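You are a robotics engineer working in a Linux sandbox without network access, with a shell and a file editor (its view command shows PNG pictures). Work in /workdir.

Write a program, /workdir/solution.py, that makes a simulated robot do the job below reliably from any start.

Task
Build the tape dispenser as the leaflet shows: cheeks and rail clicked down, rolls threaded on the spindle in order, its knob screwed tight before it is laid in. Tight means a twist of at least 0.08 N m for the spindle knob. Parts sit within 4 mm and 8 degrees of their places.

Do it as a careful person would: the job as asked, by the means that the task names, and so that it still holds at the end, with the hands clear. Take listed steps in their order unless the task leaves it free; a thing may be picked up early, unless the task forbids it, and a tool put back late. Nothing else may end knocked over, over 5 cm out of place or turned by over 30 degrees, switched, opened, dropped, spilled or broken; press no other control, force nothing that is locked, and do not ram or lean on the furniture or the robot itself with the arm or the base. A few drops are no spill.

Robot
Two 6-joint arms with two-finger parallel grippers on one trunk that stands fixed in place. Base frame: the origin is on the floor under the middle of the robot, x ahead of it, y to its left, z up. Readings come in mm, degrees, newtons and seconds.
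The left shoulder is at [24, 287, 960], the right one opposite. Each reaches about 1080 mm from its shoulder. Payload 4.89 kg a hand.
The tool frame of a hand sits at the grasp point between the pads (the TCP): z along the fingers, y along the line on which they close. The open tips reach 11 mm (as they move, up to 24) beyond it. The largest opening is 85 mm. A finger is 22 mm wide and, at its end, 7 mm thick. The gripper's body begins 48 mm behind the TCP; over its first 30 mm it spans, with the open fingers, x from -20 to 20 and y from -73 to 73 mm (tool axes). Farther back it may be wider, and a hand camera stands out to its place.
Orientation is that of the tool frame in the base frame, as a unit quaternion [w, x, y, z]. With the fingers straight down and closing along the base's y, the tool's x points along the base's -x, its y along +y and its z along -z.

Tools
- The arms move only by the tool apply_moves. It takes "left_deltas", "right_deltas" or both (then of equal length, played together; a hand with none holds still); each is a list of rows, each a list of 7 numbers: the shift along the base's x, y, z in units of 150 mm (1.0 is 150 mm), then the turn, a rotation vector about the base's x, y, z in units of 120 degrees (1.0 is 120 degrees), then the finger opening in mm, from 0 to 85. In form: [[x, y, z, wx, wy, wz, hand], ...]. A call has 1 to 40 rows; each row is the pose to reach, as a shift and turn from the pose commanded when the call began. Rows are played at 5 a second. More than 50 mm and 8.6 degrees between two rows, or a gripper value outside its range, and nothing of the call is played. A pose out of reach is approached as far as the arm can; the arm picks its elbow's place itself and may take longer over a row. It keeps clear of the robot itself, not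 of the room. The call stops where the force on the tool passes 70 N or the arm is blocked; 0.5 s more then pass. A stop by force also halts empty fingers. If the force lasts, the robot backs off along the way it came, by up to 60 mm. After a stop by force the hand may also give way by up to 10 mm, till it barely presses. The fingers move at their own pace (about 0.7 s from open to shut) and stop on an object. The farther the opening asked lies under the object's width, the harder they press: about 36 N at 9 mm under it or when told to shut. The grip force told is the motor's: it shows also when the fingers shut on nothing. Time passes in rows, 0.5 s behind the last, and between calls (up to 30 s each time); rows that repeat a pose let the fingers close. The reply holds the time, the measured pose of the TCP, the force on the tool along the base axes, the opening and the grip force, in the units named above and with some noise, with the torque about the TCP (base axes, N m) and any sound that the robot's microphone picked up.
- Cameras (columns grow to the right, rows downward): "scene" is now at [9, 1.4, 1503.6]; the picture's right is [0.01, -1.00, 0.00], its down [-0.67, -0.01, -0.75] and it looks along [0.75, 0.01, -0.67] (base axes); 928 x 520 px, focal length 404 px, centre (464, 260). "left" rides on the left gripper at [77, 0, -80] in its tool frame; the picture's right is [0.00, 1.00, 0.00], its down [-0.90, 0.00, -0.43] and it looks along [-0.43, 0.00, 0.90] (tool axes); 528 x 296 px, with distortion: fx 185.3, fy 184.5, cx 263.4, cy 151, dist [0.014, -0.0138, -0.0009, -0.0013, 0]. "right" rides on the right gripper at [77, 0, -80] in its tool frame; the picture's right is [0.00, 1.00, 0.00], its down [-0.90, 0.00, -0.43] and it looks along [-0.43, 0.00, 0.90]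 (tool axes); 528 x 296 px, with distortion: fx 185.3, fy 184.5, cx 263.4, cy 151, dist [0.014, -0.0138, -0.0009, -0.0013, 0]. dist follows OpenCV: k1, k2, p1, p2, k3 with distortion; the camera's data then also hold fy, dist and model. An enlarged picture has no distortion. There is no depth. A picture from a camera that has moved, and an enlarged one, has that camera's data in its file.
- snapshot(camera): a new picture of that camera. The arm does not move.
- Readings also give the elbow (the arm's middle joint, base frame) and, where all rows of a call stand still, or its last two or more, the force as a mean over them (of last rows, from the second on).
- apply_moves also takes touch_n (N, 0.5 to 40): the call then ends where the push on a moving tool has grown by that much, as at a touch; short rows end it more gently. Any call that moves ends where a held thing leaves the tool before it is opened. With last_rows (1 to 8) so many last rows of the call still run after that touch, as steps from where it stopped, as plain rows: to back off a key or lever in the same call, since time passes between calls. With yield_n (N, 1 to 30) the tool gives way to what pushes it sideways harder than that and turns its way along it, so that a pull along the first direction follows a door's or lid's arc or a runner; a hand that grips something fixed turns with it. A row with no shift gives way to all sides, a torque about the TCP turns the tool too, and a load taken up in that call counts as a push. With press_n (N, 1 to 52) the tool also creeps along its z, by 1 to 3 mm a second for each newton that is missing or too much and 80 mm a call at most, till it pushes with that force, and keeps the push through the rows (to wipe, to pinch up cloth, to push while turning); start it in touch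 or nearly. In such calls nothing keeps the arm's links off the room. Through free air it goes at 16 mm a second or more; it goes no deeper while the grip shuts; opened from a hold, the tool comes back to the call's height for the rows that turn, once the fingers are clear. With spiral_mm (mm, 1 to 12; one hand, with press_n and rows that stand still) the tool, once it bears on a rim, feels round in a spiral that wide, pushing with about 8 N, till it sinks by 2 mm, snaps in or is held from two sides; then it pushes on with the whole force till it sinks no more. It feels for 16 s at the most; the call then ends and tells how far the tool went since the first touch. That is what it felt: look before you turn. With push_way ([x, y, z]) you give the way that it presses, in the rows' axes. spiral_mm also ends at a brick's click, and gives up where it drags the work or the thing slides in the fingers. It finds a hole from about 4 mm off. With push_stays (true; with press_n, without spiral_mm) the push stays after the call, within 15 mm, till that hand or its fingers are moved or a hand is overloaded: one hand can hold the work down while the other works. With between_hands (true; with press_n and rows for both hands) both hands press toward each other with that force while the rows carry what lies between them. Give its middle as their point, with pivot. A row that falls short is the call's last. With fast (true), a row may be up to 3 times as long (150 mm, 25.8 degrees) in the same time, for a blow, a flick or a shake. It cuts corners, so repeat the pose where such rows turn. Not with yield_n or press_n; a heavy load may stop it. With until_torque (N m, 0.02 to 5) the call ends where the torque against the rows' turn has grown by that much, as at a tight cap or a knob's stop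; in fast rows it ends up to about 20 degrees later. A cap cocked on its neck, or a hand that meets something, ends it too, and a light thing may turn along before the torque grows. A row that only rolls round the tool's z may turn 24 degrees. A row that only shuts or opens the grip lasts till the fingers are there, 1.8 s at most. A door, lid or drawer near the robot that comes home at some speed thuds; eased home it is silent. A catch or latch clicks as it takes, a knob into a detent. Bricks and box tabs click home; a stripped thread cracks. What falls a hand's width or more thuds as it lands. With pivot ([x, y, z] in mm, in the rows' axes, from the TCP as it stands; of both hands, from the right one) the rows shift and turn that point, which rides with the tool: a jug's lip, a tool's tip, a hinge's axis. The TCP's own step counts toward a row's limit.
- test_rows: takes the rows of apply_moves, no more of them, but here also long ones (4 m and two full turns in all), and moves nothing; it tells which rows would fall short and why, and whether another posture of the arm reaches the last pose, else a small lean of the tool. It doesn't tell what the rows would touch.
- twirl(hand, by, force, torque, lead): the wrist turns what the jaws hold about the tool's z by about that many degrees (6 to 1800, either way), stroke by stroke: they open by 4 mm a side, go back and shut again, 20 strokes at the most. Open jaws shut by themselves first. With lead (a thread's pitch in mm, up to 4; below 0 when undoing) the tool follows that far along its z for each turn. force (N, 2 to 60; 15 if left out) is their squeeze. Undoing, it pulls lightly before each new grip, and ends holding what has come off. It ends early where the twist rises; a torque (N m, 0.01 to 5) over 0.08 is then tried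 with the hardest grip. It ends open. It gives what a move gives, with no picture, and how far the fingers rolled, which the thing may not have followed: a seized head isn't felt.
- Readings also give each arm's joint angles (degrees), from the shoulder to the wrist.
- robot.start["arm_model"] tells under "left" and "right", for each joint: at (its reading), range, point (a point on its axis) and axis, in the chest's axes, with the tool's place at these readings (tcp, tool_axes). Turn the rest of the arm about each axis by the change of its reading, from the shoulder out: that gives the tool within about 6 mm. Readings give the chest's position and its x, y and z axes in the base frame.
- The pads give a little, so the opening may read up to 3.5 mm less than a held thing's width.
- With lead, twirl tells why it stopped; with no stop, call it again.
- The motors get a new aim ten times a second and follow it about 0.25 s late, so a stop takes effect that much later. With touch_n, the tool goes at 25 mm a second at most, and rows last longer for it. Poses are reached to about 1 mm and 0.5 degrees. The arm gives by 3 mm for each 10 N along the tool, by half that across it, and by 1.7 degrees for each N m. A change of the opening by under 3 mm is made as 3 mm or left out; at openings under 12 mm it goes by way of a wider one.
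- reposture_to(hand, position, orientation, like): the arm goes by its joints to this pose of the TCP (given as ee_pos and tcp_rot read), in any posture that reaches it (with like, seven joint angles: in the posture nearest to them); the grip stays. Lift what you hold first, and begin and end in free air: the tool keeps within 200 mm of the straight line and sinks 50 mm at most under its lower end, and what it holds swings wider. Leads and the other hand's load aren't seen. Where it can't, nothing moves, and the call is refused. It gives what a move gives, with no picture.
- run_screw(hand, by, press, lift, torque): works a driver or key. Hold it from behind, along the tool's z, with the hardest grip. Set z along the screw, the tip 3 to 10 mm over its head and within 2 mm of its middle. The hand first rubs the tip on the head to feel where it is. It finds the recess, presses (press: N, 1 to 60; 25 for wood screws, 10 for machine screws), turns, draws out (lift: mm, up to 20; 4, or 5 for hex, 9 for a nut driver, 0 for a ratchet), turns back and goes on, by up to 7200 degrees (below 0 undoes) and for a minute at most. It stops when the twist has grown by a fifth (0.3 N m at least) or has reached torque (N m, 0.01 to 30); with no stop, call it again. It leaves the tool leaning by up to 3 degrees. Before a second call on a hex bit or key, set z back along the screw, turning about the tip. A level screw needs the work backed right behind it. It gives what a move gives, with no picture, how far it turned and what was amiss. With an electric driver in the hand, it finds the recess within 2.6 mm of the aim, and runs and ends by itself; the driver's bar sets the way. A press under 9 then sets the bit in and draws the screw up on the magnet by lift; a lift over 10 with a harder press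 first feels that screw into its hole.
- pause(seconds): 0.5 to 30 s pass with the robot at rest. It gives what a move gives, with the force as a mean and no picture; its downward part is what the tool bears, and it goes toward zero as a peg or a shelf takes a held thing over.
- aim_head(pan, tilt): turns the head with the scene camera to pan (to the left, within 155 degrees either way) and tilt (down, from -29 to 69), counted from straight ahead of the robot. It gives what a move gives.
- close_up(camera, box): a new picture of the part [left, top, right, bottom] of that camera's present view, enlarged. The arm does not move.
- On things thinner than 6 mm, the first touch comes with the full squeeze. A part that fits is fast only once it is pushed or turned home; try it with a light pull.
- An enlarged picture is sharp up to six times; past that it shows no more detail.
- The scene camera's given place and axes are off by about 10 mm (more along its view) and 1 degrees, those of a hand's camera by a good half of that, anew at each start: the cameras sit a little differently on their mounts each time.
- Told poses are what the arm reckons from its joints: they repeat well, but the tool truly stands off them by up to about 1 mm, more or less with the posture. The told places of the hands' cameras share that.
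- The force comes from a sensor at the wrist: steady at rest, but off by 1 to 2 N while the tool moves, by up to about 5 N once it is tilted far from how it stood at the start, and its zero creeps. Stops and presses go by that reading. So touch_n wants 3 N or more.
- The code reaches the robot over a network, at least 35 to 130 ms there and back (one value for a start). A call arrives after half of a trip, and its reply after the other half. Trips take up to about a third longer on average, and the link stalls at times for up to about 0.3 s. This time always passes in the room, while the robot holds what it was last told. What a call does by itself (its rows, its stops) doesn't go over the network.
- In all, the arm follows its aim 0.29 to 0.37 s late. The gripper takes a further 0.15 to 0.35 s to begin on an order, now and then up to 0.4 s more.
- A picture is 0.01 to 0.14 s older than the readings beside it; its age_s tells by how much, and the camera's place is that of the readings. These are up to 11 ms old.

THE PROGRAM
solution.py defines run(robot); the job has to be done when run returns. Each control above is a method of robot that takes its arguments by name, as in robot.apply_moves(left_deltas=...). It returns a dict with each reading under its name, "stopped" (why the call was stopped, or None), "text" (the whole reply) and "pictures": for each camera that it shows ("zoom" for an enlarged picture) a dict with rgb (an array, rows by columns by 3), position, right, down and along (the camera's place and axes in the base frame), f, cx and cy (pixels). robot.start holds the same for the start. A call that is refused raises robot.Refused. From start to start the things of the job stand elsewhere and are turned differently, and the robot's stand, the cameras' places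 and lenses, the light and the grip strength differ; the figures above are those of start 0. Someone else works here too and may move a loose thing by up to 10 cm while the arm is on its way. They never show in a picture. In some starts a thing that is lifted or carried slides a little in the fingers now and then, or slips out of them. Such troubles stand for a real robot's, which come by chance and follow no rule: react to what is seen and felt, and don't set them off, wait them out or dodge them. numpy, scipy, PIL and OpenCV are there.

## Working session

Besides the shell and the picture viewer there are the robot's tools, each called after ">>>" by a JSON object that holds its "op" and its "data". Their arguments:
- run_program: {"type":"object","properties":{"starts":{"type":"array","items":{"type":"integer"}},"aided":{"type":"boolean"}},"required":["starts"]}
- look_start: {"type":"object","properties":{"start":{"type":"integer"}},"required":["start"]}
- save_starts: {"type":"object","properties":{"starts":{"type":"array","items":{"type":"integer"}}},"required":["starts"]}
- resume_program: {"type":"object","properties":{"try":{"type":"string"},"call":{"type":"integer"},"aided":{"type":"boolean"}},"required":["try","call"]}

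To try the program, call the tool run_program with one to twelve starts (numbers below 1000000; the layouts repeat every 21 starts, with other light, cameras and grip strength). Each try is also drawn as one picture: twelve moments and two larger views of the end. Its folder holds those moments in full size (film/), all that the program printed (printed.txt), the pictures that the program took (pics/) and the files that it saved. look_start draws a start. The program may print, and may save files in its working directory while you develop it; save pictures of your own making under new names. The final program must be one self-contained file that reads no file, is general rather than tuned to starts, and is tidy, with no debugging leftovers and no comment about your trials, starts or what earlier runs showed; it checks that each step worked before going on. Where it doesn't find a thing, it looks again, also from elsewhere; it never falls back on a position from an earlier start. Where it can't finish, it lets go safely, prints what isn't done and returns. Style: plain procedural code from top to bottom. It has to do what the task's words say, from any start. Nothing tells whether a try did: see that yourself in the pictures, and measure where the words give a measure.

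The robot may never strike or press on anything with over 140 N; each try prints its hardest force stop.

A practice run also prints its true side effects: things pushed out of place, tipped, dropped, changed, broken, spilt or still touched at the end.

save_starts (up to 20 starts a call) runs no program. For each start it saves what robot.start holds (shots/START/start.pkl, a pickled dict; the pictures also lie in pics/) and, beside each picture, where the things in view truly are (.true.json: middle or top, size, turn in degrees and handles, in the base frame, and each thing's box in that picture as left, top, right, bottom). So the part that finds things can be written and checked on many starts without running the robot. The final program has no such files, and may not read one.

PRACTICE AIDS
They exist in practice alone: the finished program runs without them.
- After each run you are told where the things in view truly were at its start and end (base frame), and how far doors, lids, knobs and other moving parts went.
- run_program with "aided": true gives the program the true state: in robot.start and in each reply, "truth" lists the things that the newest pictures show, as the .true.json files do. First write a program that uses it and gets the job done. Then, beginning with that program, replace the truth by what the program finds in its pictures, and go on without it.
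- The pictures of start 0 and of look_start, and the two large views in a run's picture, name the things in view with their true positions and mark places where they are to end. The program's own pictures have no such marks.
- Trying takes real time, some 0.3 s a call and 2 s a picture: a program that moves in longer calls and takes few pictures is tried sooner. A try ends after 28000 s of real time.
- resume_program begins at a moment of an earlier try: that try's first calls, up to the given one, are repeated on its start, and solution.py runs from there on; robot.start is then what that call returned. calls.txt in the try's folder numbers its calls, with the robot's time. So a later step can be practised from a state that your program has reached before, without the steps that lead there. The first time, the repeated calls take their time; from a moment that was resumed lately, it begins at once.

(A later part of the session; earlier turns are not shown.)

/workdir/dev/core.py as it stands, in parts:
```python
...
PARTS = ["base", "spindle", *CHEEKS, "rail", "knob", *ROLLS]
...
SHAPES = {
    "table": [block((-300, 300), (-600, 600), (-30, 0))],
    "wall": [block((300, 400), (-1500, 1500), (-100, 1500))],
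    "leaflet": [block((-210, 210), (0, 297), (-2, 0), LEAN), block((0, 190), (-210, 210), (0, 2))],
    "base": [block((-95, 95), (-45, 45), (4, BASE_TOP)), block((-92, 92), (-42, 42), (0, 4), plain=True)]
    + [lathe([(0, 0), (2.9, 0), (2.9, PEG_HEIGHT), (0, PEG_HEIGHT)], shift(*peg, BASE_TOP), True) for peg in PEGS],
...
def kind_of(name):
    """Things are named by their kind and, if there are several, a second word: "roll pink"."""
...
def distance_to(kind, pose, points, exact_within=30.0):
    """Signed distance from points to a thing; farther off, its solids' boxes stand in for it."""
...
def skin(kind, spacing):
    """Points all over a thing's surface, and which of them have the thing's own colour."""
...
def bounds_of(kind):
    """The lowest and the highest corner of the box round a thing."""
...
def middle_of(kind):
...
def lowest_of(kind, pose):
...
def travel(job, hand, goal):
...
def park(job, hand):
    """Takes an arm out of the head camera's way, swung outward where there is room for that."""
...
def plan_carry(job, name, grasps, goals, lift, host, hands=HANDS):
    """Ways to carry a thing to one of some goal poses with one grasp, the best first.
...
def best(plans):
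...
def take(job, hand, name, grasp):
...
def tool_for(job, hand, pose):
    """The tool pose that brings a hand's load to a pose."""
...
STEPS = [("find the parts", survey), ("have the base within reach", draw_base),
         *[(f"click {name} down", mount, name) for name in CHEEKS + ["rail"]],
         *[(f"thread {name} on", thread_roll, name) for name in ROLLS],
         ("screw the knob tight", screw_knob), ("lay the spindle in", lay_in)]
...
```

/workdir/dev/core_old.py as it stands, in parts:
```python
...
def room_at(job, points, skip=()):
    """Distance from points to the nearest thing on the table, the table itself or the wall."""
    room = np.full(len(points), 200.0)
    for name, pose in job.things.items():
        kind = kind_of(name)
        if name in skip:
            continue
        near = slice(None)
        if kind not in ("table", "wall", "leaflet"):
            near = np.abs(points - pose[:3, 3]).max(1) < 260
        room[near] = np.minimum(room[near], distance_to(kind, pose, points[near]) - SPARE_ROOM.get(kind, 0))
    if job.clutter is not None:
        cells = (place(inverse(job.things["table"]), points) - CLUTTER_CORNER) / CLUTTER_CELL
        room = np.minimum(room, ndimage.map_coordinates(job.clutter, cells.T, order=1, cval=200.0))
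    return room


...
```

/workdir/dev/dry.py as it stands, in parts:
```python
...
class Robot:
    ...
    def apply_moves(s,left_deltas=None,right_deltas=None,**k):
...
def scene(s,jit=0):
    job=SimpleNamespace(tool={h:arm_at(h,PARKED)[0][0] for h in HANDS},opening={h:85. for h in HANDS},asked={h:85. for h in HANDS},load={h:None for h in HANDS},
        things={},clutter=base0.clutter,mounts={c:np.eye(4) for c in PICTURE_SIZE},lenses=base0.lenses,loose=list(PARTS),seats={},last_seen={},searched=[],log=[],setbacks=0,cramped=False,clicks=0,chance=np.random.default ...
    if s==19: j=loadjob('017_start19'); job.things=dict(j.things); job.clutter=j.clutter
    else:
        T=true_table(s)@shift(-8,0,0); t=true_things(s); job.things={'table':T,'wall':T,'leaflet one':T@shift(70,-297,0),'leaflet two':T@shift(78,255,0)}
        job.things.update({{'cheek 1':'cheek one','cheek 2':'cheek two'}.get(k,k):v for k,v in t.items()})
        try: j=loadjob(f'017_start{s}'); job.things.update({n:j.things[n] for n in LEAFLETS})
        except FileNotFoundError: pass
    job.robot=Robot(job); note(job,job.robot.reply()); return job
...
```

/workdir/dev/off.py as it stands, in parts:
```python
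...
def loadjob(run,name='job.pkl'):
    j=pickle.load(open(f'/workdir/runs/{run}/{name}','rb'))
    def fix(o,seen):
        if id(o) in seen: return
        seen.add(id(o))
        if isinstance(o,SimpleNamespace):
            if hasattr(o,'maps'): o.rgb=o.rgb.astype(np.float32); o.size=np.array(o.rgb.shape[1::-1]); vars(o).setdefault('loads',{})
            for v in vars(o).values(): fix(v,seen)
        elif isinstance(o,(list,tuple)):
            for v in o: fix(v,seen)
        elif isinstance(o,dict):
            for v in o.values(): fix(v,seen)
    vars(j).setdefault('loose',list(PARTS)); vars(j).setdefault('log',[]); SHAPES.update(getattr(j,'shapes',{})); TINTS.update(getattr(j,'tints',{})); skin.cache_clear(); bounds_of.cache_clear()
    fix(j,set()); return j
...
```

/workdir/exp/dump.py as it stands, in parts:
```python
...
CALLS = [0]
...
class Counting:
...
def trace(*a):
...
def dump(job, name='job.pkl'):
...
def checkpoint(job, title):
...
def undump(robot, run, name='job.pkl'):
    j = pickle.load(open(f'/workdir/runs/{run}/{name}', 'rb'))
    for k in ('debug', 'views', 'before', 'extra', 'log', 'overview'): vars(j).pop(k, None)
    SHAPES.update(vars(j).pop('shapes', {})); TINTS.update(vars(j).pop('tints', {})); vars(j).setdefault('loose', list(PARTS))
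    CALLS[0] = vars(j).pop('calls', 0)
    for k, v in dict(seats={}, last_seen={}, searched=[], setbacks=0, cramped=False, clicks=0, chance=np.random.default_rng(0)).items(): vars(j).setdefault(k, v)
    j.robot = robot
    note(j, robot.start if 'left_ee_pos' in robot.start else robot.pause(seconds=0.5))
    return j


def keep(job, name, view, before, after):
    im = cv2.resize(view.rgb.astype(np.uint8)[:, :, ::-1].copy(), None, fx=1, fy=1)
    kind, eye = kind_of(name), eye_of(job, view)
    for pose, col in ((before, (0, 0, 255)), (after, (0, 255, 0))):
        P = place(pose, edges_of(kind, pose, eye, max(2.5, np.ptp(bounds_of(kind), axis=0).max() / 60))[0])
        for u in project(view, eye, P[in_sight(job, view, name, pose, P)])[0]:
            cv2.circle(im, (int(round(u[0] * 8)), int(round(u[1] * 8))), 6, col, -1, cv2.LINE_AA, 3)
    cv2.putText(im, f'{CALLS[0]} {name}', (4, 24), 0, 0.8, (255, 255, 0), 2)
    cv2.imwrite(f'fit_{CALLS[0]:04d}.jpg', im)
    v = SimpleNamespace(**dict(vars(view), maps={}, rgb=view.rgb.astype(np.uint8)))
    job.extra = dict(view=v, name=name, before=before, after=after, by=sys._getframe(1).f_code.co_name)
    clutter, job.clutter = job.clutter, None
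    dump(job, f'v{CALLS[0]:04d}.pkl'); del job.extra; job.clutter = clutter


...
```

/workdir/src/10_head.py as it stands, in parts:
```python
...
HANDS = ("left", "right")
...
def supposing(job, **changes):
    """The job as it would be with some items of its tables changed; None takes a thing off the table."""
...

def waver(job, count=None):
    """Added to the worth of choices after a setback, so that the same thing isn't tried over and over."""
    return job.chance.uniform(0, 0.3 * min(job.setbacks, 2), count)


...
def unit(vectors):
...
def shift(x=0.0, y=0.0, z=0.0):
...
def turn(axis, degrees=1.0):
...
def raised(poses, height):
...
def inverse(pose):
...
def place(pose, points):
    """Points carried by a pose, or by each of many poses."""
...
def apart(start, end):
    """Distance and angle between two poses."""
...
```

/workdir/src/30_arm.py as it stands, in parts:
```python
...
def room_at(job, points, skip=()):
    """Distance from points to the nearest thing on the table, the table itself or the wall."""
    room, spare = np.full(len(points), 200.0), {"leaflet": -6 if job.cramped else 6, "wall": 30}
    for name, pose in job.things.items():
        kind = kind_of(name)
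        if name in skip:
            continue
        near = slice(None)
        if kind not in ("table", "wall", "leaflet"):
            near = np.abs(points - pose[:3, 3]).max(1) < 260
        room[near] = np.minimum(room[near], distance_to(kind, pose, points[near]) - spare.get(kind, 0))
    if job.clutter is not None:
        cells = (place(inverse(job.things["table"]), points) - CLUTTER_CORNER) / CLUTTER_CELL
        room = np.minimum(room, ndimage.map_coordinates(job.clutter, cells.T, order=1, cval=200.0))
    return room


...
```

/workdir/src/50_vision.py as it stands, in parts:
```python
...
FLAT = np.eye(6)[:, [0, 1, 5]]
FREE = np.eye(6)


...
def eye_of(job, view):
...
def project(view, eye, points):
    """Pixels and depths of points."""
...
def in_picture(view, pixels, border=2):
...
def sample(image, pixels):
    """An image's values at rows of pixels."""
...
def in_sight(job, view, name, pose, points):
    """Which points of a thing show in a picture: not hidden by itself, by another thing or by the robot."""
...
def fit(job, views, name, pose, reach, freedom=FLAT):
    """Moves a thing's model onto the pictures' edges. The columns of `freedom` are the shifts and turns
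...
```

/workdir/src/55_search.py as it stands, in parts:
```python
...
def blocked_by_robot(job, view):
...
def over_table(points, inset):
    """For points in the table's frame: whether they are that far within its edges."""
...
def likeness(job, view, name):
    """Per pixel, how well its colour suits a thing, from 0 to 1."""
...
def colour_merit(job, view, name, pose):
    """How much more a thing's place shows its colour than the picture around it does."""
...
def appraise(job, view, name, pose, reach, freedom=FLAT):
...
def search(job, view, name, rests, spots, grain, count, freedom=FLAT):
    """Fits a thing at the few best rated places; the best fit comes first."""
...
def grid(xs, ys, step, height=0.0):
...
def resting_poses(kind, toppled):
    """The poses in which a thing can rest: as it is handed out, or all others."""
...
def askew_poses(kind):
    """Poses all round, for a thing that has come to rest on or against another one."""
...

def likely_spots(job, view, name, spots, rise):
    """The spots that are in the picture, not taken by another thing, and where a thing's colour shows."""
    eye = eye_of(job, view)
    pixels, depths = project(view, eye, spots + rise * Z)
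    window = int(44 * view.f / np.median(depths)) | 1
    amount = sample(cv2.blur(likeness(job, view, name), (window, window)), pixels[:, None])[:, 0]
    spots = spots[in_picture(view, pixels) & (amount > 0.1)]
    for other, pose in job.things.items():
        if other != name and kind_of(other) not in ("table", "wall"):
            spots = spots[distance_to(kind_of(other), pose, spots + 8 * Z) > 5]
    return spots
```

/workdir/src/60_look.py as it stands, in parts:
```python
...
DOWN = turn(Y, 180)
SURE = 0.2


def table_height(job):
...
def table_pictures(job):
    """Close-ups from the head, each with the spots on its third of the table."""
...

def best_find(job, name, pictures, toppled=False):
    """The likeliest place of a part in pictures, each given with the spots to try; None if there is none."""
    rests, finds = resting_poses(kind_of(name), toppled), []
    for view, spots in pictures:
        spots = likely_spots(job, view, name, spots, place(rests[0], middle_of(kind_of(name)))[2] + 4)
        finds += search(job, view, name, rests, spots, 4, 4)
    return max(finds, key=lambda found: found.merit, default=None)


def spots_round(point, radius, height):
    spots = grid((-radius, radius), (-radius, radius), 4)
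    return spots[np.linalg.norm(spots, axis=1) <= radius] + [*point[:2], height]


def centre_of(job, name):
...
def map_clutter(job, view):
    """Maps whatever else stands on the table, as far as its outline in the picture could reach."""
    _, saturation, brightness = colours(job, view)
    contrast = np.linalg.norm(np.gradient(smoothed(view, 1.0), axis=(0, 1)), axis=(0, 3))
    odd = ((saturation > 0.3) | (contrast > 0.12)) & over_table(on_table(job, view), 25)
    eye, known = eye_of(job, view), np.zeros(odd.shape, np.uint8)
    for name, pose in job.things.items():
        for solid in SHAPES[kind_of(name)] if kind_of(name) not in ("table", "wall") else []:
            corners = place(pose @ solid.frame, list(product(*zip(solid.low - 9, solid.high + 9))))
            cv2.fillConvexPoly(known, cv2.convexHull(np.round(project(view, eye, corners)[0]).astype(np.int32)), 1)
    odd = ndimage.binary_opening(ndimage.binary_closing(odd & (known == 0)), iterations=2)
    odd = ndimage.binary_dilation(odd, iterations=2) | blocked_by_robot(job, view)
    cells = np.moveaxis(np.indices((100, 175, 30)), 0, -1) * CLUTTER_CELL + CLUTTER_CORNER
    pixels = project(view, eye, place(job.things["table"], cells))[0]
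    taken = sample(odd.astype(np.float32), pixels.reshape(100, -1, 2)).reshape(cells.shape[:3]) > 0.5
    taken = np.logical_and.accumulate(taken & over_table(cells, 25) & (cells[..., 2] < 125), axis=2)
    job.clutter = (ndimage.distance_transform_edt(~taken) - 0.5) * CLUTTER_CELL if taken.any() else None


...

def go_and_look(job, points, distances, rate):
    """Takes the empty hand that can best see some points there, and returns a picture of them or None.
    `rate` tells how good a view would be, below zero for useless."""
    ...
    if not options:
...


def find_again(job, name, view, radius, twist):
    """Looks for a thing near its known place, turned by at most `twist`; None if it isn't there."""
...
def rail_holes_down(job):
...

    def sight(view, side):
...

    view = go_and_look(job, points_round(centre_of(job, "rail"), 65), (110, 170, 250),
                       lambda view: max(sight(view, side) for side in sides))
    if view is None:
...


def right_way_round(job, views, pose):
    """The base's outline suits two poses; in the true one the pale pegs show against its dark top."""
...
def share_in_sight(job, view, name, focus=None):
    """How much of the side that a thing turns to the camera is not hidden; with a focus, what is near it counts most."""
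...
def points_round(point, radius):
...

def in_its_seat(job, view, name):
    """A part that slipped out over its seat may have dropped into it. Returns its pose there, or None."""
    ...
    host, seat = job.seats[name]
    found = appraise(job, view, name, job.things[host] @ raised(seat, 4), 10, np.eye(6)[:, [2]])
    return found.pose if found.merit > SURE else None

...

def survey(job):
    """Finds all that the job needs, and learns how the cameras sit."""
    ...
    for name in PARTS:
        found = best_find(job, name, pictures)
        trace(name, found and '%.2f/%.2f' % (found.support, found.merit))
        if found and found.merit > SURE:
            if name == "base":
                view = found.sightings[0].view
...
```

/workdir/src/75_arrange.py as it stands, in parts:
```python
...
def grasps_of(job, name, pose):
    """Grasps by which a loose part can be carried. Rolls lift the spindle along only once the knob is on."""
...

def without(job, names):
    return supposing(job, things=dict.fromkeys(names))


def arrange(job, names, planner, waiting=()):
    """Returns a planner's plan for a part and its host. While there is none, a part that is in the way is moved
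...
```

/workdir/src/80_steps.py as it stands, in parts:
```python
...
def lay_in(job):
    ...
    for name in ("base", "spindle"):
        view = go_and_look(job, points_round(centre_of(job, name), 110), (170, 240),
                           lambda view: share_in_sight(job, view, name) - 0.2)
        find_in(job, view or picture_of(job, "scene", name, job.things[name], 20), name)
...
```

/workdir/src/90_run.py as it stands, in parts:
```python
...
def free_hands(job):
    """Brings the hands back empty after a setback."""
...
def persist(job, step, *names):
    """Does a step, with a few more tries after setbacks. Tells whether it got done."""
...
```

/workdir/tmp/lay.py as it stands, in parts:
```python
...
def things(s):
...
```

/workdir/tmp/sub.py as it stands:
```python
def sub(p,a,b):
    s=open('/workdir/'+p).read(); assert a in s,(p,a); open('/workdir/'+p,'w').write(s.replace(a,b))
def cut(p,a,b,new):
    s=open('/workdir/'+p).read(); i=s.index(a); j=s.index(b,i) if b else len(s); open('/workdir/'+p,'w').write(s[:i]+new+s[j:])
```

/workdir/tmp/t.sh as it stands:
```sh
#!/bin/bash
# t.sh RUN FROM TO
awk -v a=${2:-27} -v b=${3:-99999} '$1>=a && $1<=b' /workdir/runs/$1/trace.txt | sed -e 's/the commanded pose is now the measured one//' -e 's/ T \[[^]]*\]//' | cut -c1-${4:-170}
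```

View /workdir/tmp/m.png

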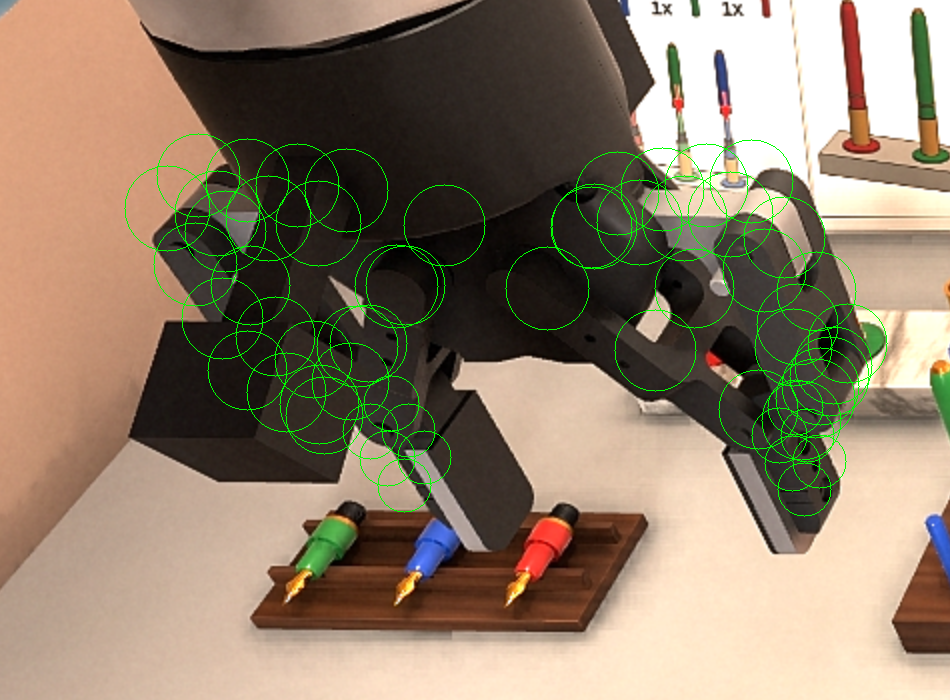

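```bash
cd /workdir && export OMP_NUM_THREADS=1 && cat > tmp/ed.py <<'EOF'
import sys,re; sys.path.insert(0,'/workdir/tmp')
from sub import *
sub('src/30_arm.py','"wall": 30}','"wall": 30, "table": job.headroom}')
sub('src/30_arm.py','''    room, spare = np.full(len(points), 200.0), {''','''    room = np.full(len(points), 200.0)
    spare = {''')
sub('src/90_run.py','searched=[], setbacks=0,','setbacks=0, headroom=0.0,')
sub('exp/dump.py','setbacks=0, cramped','headroom=0.0, setbacks=0, cramped')
sub('dev/dry.py','setbacks=0,cramped','headroom=0.0,setbacks=0,cramped')
sub('dev/off.py',"vars(j).setdefault('log',[]);","vars(j).setdefault('headroom',0.);")
cut('src/55_search.py','def likely_spots(',None,'''def covered(job, view, margin, but=()):
    """The pixels that known things cover, each grown by a margin; some solids may be left out."""
    eye, mask = eye_of(job, view), np.zeros(view.rgb.shape[:2], np.uint8)
    for name, pose in job.things.items():
        for solid in SHAPES[kind_of(name)] if name not in ("table", "wall") else []:
            corners = place(pose @ solid.frame, list(product(*zip(solid.low - margin, solid.high + margin))))
            pixels, depths = project(view, eye, corners)
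            if depths.min() > 20 and not any(solid is other for other in but):
                cv2.fillConvexPoly(mask, cv2.convexHull(np.round(pixels).astype(np.int32)), 1)
    return mask > 0


def colour_at(job, view, like, spots, rise):
    """How much of a colour shows round each spot, at some height; none for spots off the picture or the table."""
    pixels, depths = project(view, eye_of(job, view), spots + rise * Z)
    window = int(44 * view.f / np.median(depths)) | 1
    valid = in_picture(view, pixels) & over_table(place(inverse(job.things["table"]), spots), -35)
    return sample(cv2.blur(like, (window, window)), pixels[:, None])[:, 0] * valid


def likely_spots(job, view, name, spots, rise):
    """The spots that are not taken by another thing, and where a thing's colour shows."""
    spots = spots[colour_at(job, view, likeness(job, view, name), spots, rise) > 0.1]
    for other, pose in job.things.items():
        if other not in (name, "table", "wall"):
            spots = spots[distance_to(kind_of(other), pose, spots + 8 * Z) > 5]
    return spots


def stray_spots(job, view, name, spots):
    """The spots with the most of a thing's colour that no known thing accounts for."""
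    like = likeness(job, view, name) * ~covered(job, view, 0, SHAPES["base"][:2]) * ~blocked_by_robot(job, view)
    amount = colour_at(job, view, like, spots, 15)
    return spots[np.argsort(-amount)[:min(np.sum(amount > 0.08), 250)]]
''')
cut('src/60_look.py','    eye, known = eye_of(job, view), np.zeros','    odd = ndimage.binary_dilation','''    odd = ndimage.binary_opening(ndimage.binary_closing(odd & ~covered(job, view, 9)), iterations=2)
''')
sub('src/60_look.py','pixels = project(view, eye, place(job.things["table"], cells))[0]','pixels = project(view, eye_of(job, view), place(job.things["table"], cells))[0]')
cut('src/60_look.py','def best_find(','def spots_round','''def resting_finds(job, name, pictures, toppled=False):
    """Places on the table where pictures, each given with the spots to try, may show a part; the likeliest first."""
    rests, finds = resting_poses(kind_of(name), toppled), []
    for view, spots in pictures if rests else []:
        spots = likely_spots(job, view, name, spots, place(rests[0], middle_of(kind_of(name)))[2] + 4)
        finds += search(job, view, name, rests, spots, 4, 4)
    return sorted(finds, key=lambda found: -found.merit)


''')
cut('src/60_look.py','def in_its_seat(','def survey','''def any_finds(job, name, view, spots):
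    """How a picture may show a part that was dropped: on the table, over its seat, or askew on something else.
    Each pose comes with the changes that it allows and with a weight."""
    flat = resting_finds(job, name, [(view, spots)])[:2] + resting_finds(job, name, [(view, spots)], True)[:2]
    finds = [(found, FLAT, 1.15) for found in flat]
    host, seat = job.seats.get(name, (None, None))
    if host in job.things:
        over = [appraise(job, view, name, raised(job.things[host] @ seat, rise), 7, RISING) for rise in range(0, 111, 10)]
        finds.append((max(over, key=lambda found: found.merit), FREE, 1.1))
    if name != "base":
        askew = search(job, view, name, askew_poses(kind_of(name)), stray_spots(job, view, name, spots), 5, 16, FREE)
        finds += [(found, FREE, 1.0) for found in askew[:6]]
    return [find for find in finds if find[0].merit > SURE / 2 and has_room(job, name, find[0].pose, 25)]


def has_room(job, name, pose, slack):
    """Whether a part could be at a pose: over the table, and not in the place of another thing."""
    kind = kind_of(name)
    sunk = room_at(without(job, [name]), place(pose, skin(kind, 9.0)[0]), ("table", "wall")) < -1.5
    return lowest_of(kind, pose) > table_height(job) - slack and sunk.mean() < 0.15


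def identify(job, name, view, spots):
    """Looks for a part in a hand's picture, however it lies, and makes sure of it from a second side."""
    finds = any_finds(job, name, view, spots)
    if not finds:
        return
    likeliest = max(finds, key=lambda find: find[0].merit * find[2])[0].pose
    trial, middle = supposing(job, things={name: likeliest}), place(likeliest, middle_of(kind_of(name)))

    def novelty(other):
        sides = np.linalg.norm(unit(other.told[:3, 3] - middle) - unit(view.told[:3, 3] - middle))
        return min(sides, 0.7) * share_in_sight(trial, other, name) - np.linalg.norm(other.told[:3, 3] - middle) / 3000

    views = [view, go_and_look(job, points_round(middle, 60 + np.ptp(bounds_of(kind_of(name)), axis=0).max() / 2), novelty)]
    views, most = [view for view in views if view], SURE * 0.8
    for found, freedom, weight in finds:
        found = fit(job, views, name, fit(job, views, name, found.pose, 10, freedom).pose, 4, freedom)
        merit = weight * found.support * np.mean([colour_merit(job, view, name, found.pose) for view in views])
        trace("candidate", name, weight, round(found.support, 2), round(merit, 2), np.round(found.pose[:3, 3]), np.round(found.pose[2, :3], 2))
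        if merit > most and has_room(job, name, found.pose, 4):
            job.things[name], most = right_way_round(job, views, found.pose) if name == "base" else found.pose, merit
    keep(job, name, views[0], likeliest, job.things.get(name, likeliest), views[1:])


def hunt(job, name, leads):
    """Looks for a part with the hands' cameras: at some leads, then all over the table. The hands keep above it."""
    table, seen = job.things["table"], []
    middle = np.median([centre_of(job, other) for other in PARTS if other in job.things] + leads, 0)
    points = place(table, grid((-220, 20), (-500, 100), 200))
    for point in [*leads, *leads[:1], *points[np.argsort(np.linalg.norm(points - middle, axis=1))]]:
        spots = spots_round(point, 150, table_height(job))
        unseen = spots[over_table(place(inverse(table), spots), 0)][::40] + 12 * Z
        for view in seen:
            unseen = unseen[~in_sight(job, view, "table", table, unseen)]
        job.headroom = bounds_of(kind_of(name))[1, 2]
        view = len(unseen) > 3 and go_and_look(job, points_round(point, 150),
                                               lambda view: in_sight(job, view, "table", table, unseen).mean())
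        if view:
            seen.append(view)
            identify(job, name, view, spots)
        if name in job.things:
            break
    for hand in HANDS:
        park(job, hand)
    job.headroom = 0.0


def retrieve(job, name, pictures):
    """Finds a part whose place isn't known. One that was dropped, or missed from close by, may lie in any way."""
    finds = resting_finds(job, name, pictures)[:1]
    if finds and finds[0].merit > PLAIN and name not in job.last_seen:
        views = [edges.view for edges in finds[0].sightings]
        job.things[name] = right_way_round(job, views, finds[0].pose) if name == "base" else finds[0].pose
    else:
        finds = sorted(finds + resting_finds(job, name, pictures, True)[:1], key=lambda found: -found.merit)
        leads = [place(found.pose, middle_of(kind_of(name))) for found in finds if found.merit > SURE]
        leads.insert(int(bool(finds) and finds[0].merit > PLAIN), job.last_seen.get(name))
        hunt(job, name, [np.append(lead[:2], table_height(job)) for lead in leads if lead is not None])
    trace("found", name, name in job.things and np.round(job.things[name][:3, 3]), finds and round(finds[0].merit, 2))
    if name in job.things:
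        job.last_seen.pop(name, None)


def take_stock(job):
    """Checks from the head that the loose parts lie where they were, and looks for those that don't."""
    for hand in HANDS:
        park(job, hand)
    pictures, job.headroom = table_pictures(job), 0.0
    for name in job.last_seen:
        job.things.pop(name, None)
    for name in list(job.last_seen):
        retrieve(job, name, pictures)
    for name in [name for name in job.loose if name in job.things]:
        view = max([view for view, _ in pictures], key=lambda view: share_in_sight(job, view, name))
        found = find_again(job, name, view, 4, 0)
        if (not found or apart(found.pose, job.things[name])[0] > 8) and share_in_sight(job, view, name) > 0.7:
            trace("gone", name)
            del job.things[name]
    for name in job.loose:
        if name not in job.things and name not in job.last_seen:
            retrieve(job, name, pictures)


''')
sub('src/60_look.py','''        found = best_find(job, name, pictures)
        trace(name, found and '%.2f/%.2f' % (found.support, found.merit))
        if found and found.merit > SURE:
''','''        found = next(iter(resting_finds(job, name, pictures)), None)
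        trace(name, found and '%.2f/%.2f' % (found.support, found.merit))
        if found and found.merit > SURE:
''')
sub('src/60_look.py','SURE = 0.2\n','SURE, PLAIN = 0.2, 0.27\n')
sub('src/60_look.py','def go_and_look(job, points, distances, rate):','def go_and_look(job, points, rate, distances=(170, 240, 320)):')
sub('src/60_look.py','''points_round(centre_of(job, "rail"), 65), (110, 170, 250),
                       lambda view: max(sight(view, side) for side in sides))''','''points_round(centre_of(job, "rail"), 65),
                       lambda view: max(sight(view, side) for side in sides), (110, 170, 250))''')
sub('src/80_steps.py','''points_round(centre_of(job, name), 110), (170, 240),
                           lambda view: share_in_sight(job, view, name) - 0.2)''','''points_round(centre_of(job, name), 110),
                           lambda view: share_in_sight(job, view, name) - 0.2)''')
sub('src/50_vision.py','FREE = np.eye(6)\n','RISING = np.eye(6)[:, [2]]\nFREE = np.eye(6)\n')
sub('src/80_steps.py','np.eye(6)[:, [2]])','RISING)')
sub('src/75_arrange.py','''def without(job, names):
    return supposing(job, things=dict.fromkeys(names))


''','')
sub('src/10_head.py','def waver(','''def without(job, names):
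    return supposing(job, things=dict.fromkeys(names))


def waver(''')
sub('exp/dump.py','def keep(job, name, view, before, after):\n','def keep(job, name, view, before, after, more=()):\n    for v in more:\n        CALLS[0] += 1; keep(job, name, v, before, after); CALLS[0] -= 1\n')
EOF
python tmp/ed.py; python build.py exp/dump.py; python dev/replay.py 028_start2 66 1; grep -n "searched\|best_find\|in_its_seat\|adopt" src/*.py
cat > exp/drop.py <<'EOF'


def drop_over(job, name, target, offset, height, spin=0):
    """experiment: take a part and let it fall over something"""
    pose = job.things[name]
    spot = centre_of(job, target) + offset
    goals = np.array([shift(*spot[:2], height) @ turn(Z, yaw + spin) @ shift(*-centre_of(job, name)[:2], 0) @ pose for yaw in (0, 30, -30, 90, -90, 180)])
    plan = best(plan_carry(job, name, grasps_of(job, name, pose), goals, 30, target))
    if plan is None: return print('no plan', name)
    take(job, plan.hand, name, plan.grasp)
    travel(job, plan.hand, tool_for(job, plan.hand, plan.goal))
    job.robot.apply_moves(**{plan.hand + '_deltas': [[0, 0, 0, 0, 0, 0, 85]] * 2})
    job.asked[plan.hand] = 85.0
    free_hands(job)
    take_stock(job)
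    trace('RESULT', name, name in job.things and np.round(centre_of(job, name)))
    checkpoint(job, 'dropped ' + name)


def run(robot):
    job = undump(Counting(robot), '027_start19', 'c27.pkl'); job.headroom = 0.0; job.asked = dict.fromkeys(HANDS, 85.0)
    for args in [('cheek one', 'roll green', (22, 8, 0), 40), ('rail', 'roll pink', (5, 25, 0), 40), ('roll teal', 'base', (10, 20, 0), 50), ('knob', 'roll orange', (20, 10, 0), 40),
                 ('cheek two', 'base', (-30, -35, 0), 50)]:
        try: drop_over(job, *args)
        except Exception as e: checkpoint(job, e); print(e); persist(job, free_hands)
    checkpoint(job, 'end')
EOF
python build.py exp/dump.py exp/drop.py
```

```text
2261 lines
    move aside cheek two left -28 [916.  63. 747.] [0. 1. 0.]
    move aside spindle left 0 [789. 126. 740.] [0. 0. 1.]
two L -15 0.62
2289 lines
```

>>> {"op": "resume_program", "data": {"try": "027_start19", "call": 27}}

```text
start 19: the program ran to its end; ended at 683 s after 157 calls; force stops 0; side effects: none; picture: runs/029_start19/film.png
truly, at the start (base frame, mm): dispenser base middle [767.0, 10.0, 755.0], turned 36.0 degrees; tape spindle middle [628.0, -70.0, 809.0], turned 3.0 degrees; pink tape roll middle [524.0, -115.0, 747.0], turned -48.0 degrees; orange tape roll middle [404.0, -76.0, 747.0], turned -125.0 degrees; yellow tape roll middle [567.0, -225.0, 747.0], turned -136.0 degrees; green tape roll middle [482.0, -19.0, 747.0], turned -139.0 degrees; teal tape roll middle [597.0, 116.0, 747.0], turned -45.0 degrees; purple tape roll middle [622.0, -167.0, 747.0], turned -95.0 degrees; dispenser cheek middle [590.0, 14.0, 747.0], turned -172.0 degrees; dispenser cheek middle [669.0, 193.0, 747.0], turned 142.0 degrees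; tape rail middle [678.0, 88.0, 747.0], turned 66.0 degrees; spindle knob middle [560.0, -30.0, 756.0], turned 54.0 degrees; red pen barrel middle [852.0, 279.0, 805.0], turned 135.0 degrees; green ink cartridge middle [817.0, 315.0, 775.0], turned 135.0 degrees; blue pen barrel middle [887.0, 315.0, 805.0], turned 135.0 degrees; red ink cartridge middle [852.0, 350.0, 775.0], turned 135.0 degrees
truly, at the end (base frame, mm): dispenser base middle [767.0, 10.0, 755.0], turned 36.0 degrees; tape spindle middle [628.0, -70.0, 809.0], turned 3.0 degrees; pink tape roll middle [524.0, -116.0, 747.0], turned -47.0 degrees; orange tape roll middle [404.0, -76.0, 747.0], turned -125.0 degrees; yellow tape roll middle [567.0, -225.0, 747.0], turned -136.0 degrees; green tape roll middle [483.0, -19.0, 747.0], turned -139.0 degrees; teal tape roll middle [777.0, 31.0, 768.0], turned -46.0 degrees; purple tape roll middle [622.0, -167.0, 747.0], turned -95.0 degrees; dispenser cheek middle [741.0, -10.0, 768.0], turned 45.0 degrees; dispenser cheek middle [512.0, -5.0, 757.0], turned 27.0 degrees; tape rail middle [528.0, -85.0, 759.0], turned 52.0 degrees; spindle knob middle [468.0, -76.0, 758.0], turned -172.0 degrees
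```

```bash
cd /workdir; tmp/t.sh 029_start19 | grep -v "again\|look "; ls runs/029_start19/*.jpg | xargs -n1 basename | tr '\n' ' '
```

```text
46 candidate cheek one 1.15 0.26 0.13 [511.  -7. 746.] [0. 1. 0.]
46 candidate cheek one 1.15 0.27 0.19 [526. -30. 746.] [0. 1. 0.]
46 candidate cheek one 1.15 0.23 0.12 [525.  15. 766.] [-1.  0.  0.]
46 candidate cheek one 1.15 0.19 0.1 [494. -22. 766.] [-1.  0.  0.]
46 candidate cheek one 1.0 0.52 0.41 [524. -28. 757.] [ 0.4   0.91 -0.01]
46 candidate cheek one 1.0 0.52 0.42 [524. -28. 757.] [-0.4  -0.91 -0.01]
46 candidate cheek one 1.0 0.36 0.26 [527. -30. 751.] [-0.38 -0.93 -0.02]
46 candidate cheek one 1.0 0.32 0.21 [510. -19. 790.] [ 0.63 -0.41 -0.66]
46 candidate cheek one 1.0 0.34 0.07 [387.  41. 799.] [ 0.39 -0.12 -0.91]
46 candidate cheek one 1.0 0.21 0.14 [536. -16. 785.] [-0.87 -0.19 -0.45]
47 found cheek one [524. -28. 757.] 0.24
47 RESULT cheek one [512.  -5. 757.]
47 ===== dropped cheek one robot time 211.2 cpu 84
66 candidate rail 1.15 0.42 0.32 [522. -77. 746.] [0. 1. 0.]
66 candidate rail 1.15 0.37 0.27 [535. -57. 746.] [0. 1. 0.]
66 candidate rail 1.15 0.23 0.16 [528. -83. 739.] [0. 0. 1.]
66 candidate rail 1.15 0.2 0.08 [516. -90. 784.] [-1.  0.  0.]
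66 candidate rail 1.0 0.54 0.35 [525. -76. 739.] [ 0.23 -0.94  0.26]
66 candidate rail 1.0 0.54 0.36 [545. -88. 746.] [-0.23 -0.94 -0.26]
66 candidate rail 1.0 0.41 0.26 [538. -95. 754.] [-0.3   0.94 -0.18]
66 candidate rail 1.0 0.54 0.33 [545. -88. 746.] [ 0.23  0.94 -0.26]
66 candidate rail 1.0 0.41 0.26 [519. -82. 750.] [0.3  0.93 0.19]
66 candidate rail 1.0 0.44 0.25 [538. -95. 755.] [ 0.3  -0.93 -0.2 ]
67 found rail [522. -77. 746.] 0.44
67 RESULT rail [532. -84. 746.]
67 ===== dropped rail robot time 310.0 cpu 141
104 found roll teal False 0.08
104 RESULT roll teal False
104 ===== dropped roll teal robot time 408.1 cpu 162
138 found roll teal False 0.08
142 candidate knob 1.15 0.41 0.28 [470. -92. 758.] [0. 1. 0.]
142 candidate knob 1.15 0.26 0.2 [465. -66. 758.] [0. 1. 0.]
142 candidate knob 1.0 0.24 0.12 [466. -95. 765.] [ 0.72 -0.59  0.38]
142 candidate knob 1.0 0.27 0.17 [471. -94. 743.] [-0.68 -0.66  0.31]
142 candidate knob 1.0 0.24 0.12 [465. -95. 767.] [0.57 0.74 0.36]
142 candidate knob 1.0 0.24 0.12 [465. -95. 763.] [ 0.37 -0.84  0.39]
142 candidate knob 1.0 0.24 0.13 [467. -63. 751.] [-0.79 -0.09 -0.6 ]
142 candidate knob 1.0 0.25 0.13 [454. -84. 761.] [-0.19 -0.58 -0.79]
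143 found knob [470. -92. 758.] 0.28
143 RESULT knob [468. -76. 758.]
143 ===== dropped knob robot time 520.5 cpu 204
178 found roll teal False 0.08
183 candidate cheek two 1.0 0.57 0.38 [756.  11. 768.] [0.01 1.   0.  ]
183 candidate cheek two 1.0 0.57 0.4 [756.  11. 768.] [-0.01 -1.    0.  ]
183 candidate cheek two 1.0 0.57 0.4 [756.  11. 768.] [-0.01 -1.    0.  ]
183 candidate cheek two 1.0 0.57 0.38 [756.  11. 768.] [0.01 1.   0.  ]
184 found cheek two [756.  11. 768.] 0.24
184 RESULT cheek two [741. -10. 768.]
184 ===== dropped cheek two robot time 683.2 cpu 314
184 ===== end robot time 683.2 cpu 314
fit_0030.jpg fit_0032.jpg fit_0046.jpg fit_0047.jpg fit_0050.jpg fit_0052.jpg fit_0066.jpg fit_0067.jpg fit_0070.jpg fit_0072.jpg fit_0107.jpg fit_0109.jpg fit_0142.jpg fit_0143.jpg fit_0146.jpg fit_0148.jpg fit_0183.jpg fit_0184.jpg 
```

```bash
cd /workdir && python tmp/f.py 4 029s19:46 47 66 67 142 143 183 184
```

```text
(no output)
```

View /workdir/tmp/m.png

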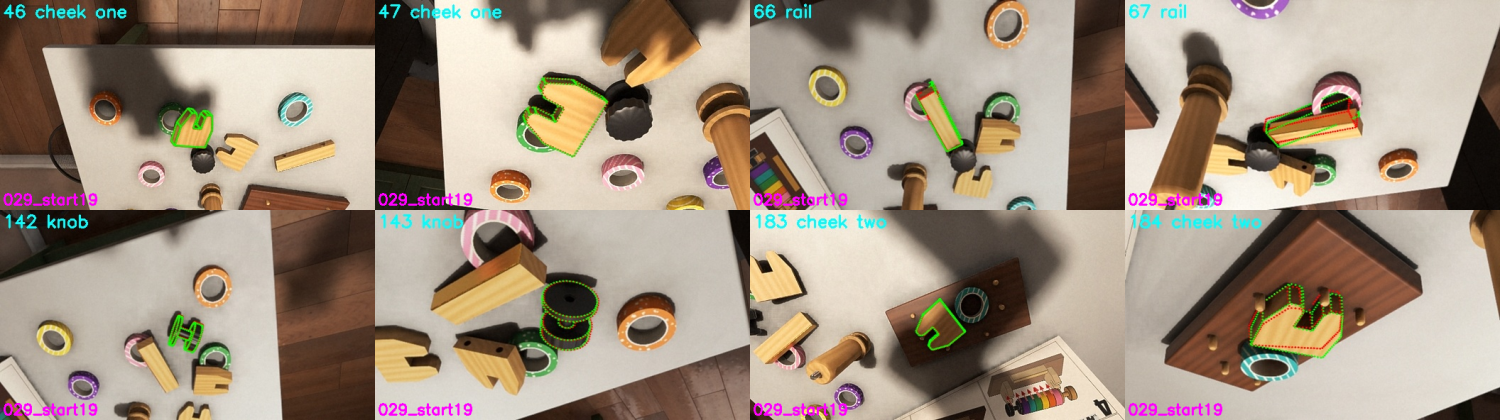

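```bash
cd /workdir && export OMP_NUM_THREADS=1 && cat > tmp/ed.py <<'EOF'
import sys,re; sys.path.insert(0,'/workdir/tmp')
from sub import *
sub('src/60_look.py','''    return [find for find in finds if find[0].merit > SURE / 2 and has_room(job, name, find[0].pose, 25)]
''','''    return [find for find in finds if find[0].merit > SURE / 2]
''')
sub('src/60_look.py','def has_room(job, name, pose, slack):','def has_room(job, name, pose):')
sub('src/60_look.py','table_height(job) - slack and','table_height(job) - 4 and')
cut('src/60_look.py','    views, most = [view for view in views if view]','    keep(job, name, views[0]','''    views, most = [view for view in views if view], SURE * 0.8
    for first, freedom, weight in finds:
        ray = view.told[:3, 3] - place(first.pose, middle_of(kind_of(name)))
        starts = [shift(*rise * ray / ray[2]) @ first.pose for rise in ((0, 9, 18, 27) if freedom is FREE else [0])]
        found = max([fit(job, views, name, start, 10, freedom) for start in starts], key=lambda found: found.support)
        found = fit(job, views, name, found.pose, 4, freedom)
        merit = weight * found.support * np.mean([colour_merit(job, view, name, found.pose) for view in views])
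        trace("candidate", name, weight, round(found.support, 2), round(merit, 2), np.round(place(found.pose, middle_of(kind_of(name)))), np.round(found.pose[2, :3], 2))
        if merit > most and has_room(job, name, found.pose):
            job.things[name], most = right_way_round(job, views, found.pose) if name == "base" else found.pose, merit
''')
EOF
python tmp/ed.py; cat > exp/cont.py <<'EOF'


def carry_on(job):
    left = [s for s in STEPS[1:] if s[1] in (lay_in, draw_base) or (s[2] if len(s) > 2 else 'knob') in job.loose]
    while left and persist(job, *left[0][1:]):
        checkpoint(job, left[0][0])
        left.pop(0)
    persist(job, free_hands)
    print("Not done: " + ", ".join(title for title, *_ in left) + "." if left else "built")
    checkpoint(job, "end")
EOF
cat > exp/e.py <<'EOF'


def run(robot):
    job = undump(Counting(robot), '029_start19', 'end.pkl'); CALLS[0] = 157
    job.last_seen['rail'] = centre_of(job, 'rail')
    carry_on(job)
EOF
python build.py exp/dump.py exp/cont.py exp/e.py; tail -3 runs/029_start19/calls.txt
```

```text
2284 lines
182 677.7 s apply_moves
183 677.8 s close_up
184 683.2 s apply_moves
```

```bash
cd /workdir && sed -i 's/; CALLS\[0\] = 157//' exp/e.py && python build.py exp/dump.py exp/cont.py exp/e.py
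```

```text
2284 lines
```

>>> {"op": "resume_program", "data": {"try": "029_start19", "call": 184}}

```text
start 19: the program ran to its end; ended at 1384 s after 246 calls; force stops 0; side effects: washi rail is still touched; picture: runs/030_start19/film.png
truly, at the start (base frame, mm): dispenser base middle [767.0, 10.0, 755.0], turned 36.0 degrees; tape spindle middle [628.0, -70.0, 809.0], turned 3.0 degrees; pink tape roll middle [524.0, -115.0, 747.0], turned -48.0 degrees; orange tape roll middle [404.0, -76.0, 747.0], turned -125.0 degrees; yellow tape roll middle [567.0, -225.0, 747.0], turned -136.0 degrees; green tape roll middle [482.0, -19.0, 747.0], turned -139.0 degrees; teal tape roll middle [597.0, 116.0, 747.0], turned -45.0 degrees; purple tape roll middle [622.0, -167.0, 747.0], turned -95.0 degrees; dispenser cheek middle [590.0, 14.0, 747.0], turned -172.0 degrees; dispenser cheek middle [669.0, 193.0, 747.0], turned 142.0 degrees; tape rail middle [678.0, 88.0, 747.0], turned 66.0 degrees; spindle knob middle [560.0, -30.0, 756.0], turned 54.0 degrees; red pen barrel middle [852.0, 279.0, 805.0], turned 135.0 degrees; green ink cartridge middle [817.0, 315.0, 775.0], turned 135.0 degrees; blue pen barrel middle [887.0, 315.0, 805.0], turned 135.0 degrees; red ink cartridge middle [852.0, 350.0, 775.0], turned 135.0 degrees
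truly, at the end (base frame, mm): dispenser base middle [769.0, 10.0, 755.0], turned 36.0 degrees; tape spindle middle [628.0, -70.0, 809.0], turned 3.0 degrees; pink tape roll middle [523.0, -116.0, 747.0], turned -46.0 degrees; orange tape roll middle [404.0, -76.0, 747.0], turned -125.0 degrees; yellow tape roll middle [567.0, -225.0, 747.0], turned -136.0 degrees; green tape roll middle [483.0, -19.0, 747.0], turned -139.0 degrees; teal tape roll middle [746.0, 159.0, 747.0], turned -26.0 degrees; purple tape roll middle [622.0, -167.0, 747.0], turned -95.0 degrees; dispenser cheek middle [811.0, 52.0, 787.0], turned -144.0 degrees; dispenser cheek middle [715.0, -17.0, 787.0], turned -144.0 degrees; tape rail middle [416.0, -74.0, 939.0], turned -32.0 degrees; spindle knob middle [468.0, -76.0, 758.0], turned -172.0 degrees; leaflet middle [844.0, -194.0, 873.0], turned -135.0 degrees
Setback: the left arm was stopped: stopped in row 13 (left hand): the force on the tool changed by as much as was asked; the commanded pose now lies on the row's line, as far along as the tool got.
Setback: the rail does not go into its place.
Setback: the rail does not go into its place.
Setback: the right arm fell short by 174 mm and 69 degrees.
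Setback: there is no place for the rail.
Setback: there is no place for the rail.
Setback: there is no place for the rail.
Setback: there is no place for the rail.
Setback: there is no place for the rail.
Setback: there is no place for the rail.
Setback: there is no place for the rail.
Not done: click rail down, thread roll pink on, thread roll orange on, thread roll yellow on, thread roll green on, thread roll teal on, thread roll purple on, screw the knob tight, lay the spindle in.
```

```bash
cd /workdir; ls; wc -l src/*; cat tmp/t.sh; cat tmp/f.py; ls runs 2>/dev/null | tail -5
```

```text
build.py
dev
exp
pics
runs
shots
solution.py
src
start0
survey
tmp
   106 src/10_head.py
   144 src/20_shapes.py
   136 src/30_arm.py
   120 src/40_motion.py
   214 src/50_vision.py
   212 src/55_search.py
   381 src/60_look.py
   277 src/70_grasp.py
   124 src/75_arrange.py
   384 src/80_steps.py
    75 src/90_run.py
  2173 total
#!/bin/bash
# t.sh RUN FROM TO
awk -v a=${2:-27} -v b=${3:-99999} '$1>=a && $1<=b' /workdir/runs/$1/trace.txt | sed -e 's/the commanded pose is now the measured one//' -e 's/ T \[[^]]*\]//' | cut -c1-${4:-170}
"""f.py cols run:call run:call ..."""
import sys,glob,cv2,numpy as np
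cols=int(sys.argv[1]); ims=[]; run=None
for a in sys.argv[2:]:
    if ':' in a: run,a=a.split(':'); run=run.replace('s','_start')
    im=cv2.imread(f'/workdir/runs/{run}/fit_{int(a):04d}.jpg')
    if im is None: print('no',run,a); continue
    cv2.putText(im,run,(4,im.shape[0]-8),0,0.7,(255,0,255),2); ims.append(im)
w=min(1500//cols,760)
ims=[cv2.resize(i,(w,w*296//528),interpolation=cv2.INTER_AREA) for i in ims]
while len(ims)%cols: ims.append(ims[0]*0)
cv2.imwrite('/workdir/tmp/m.png',np.vstack([np.hstack(ims[i:i+cols]) for i in range(0,len(ims),cols)]))
028_start13
028_start17
028_start2
029_start19
030_start19
```

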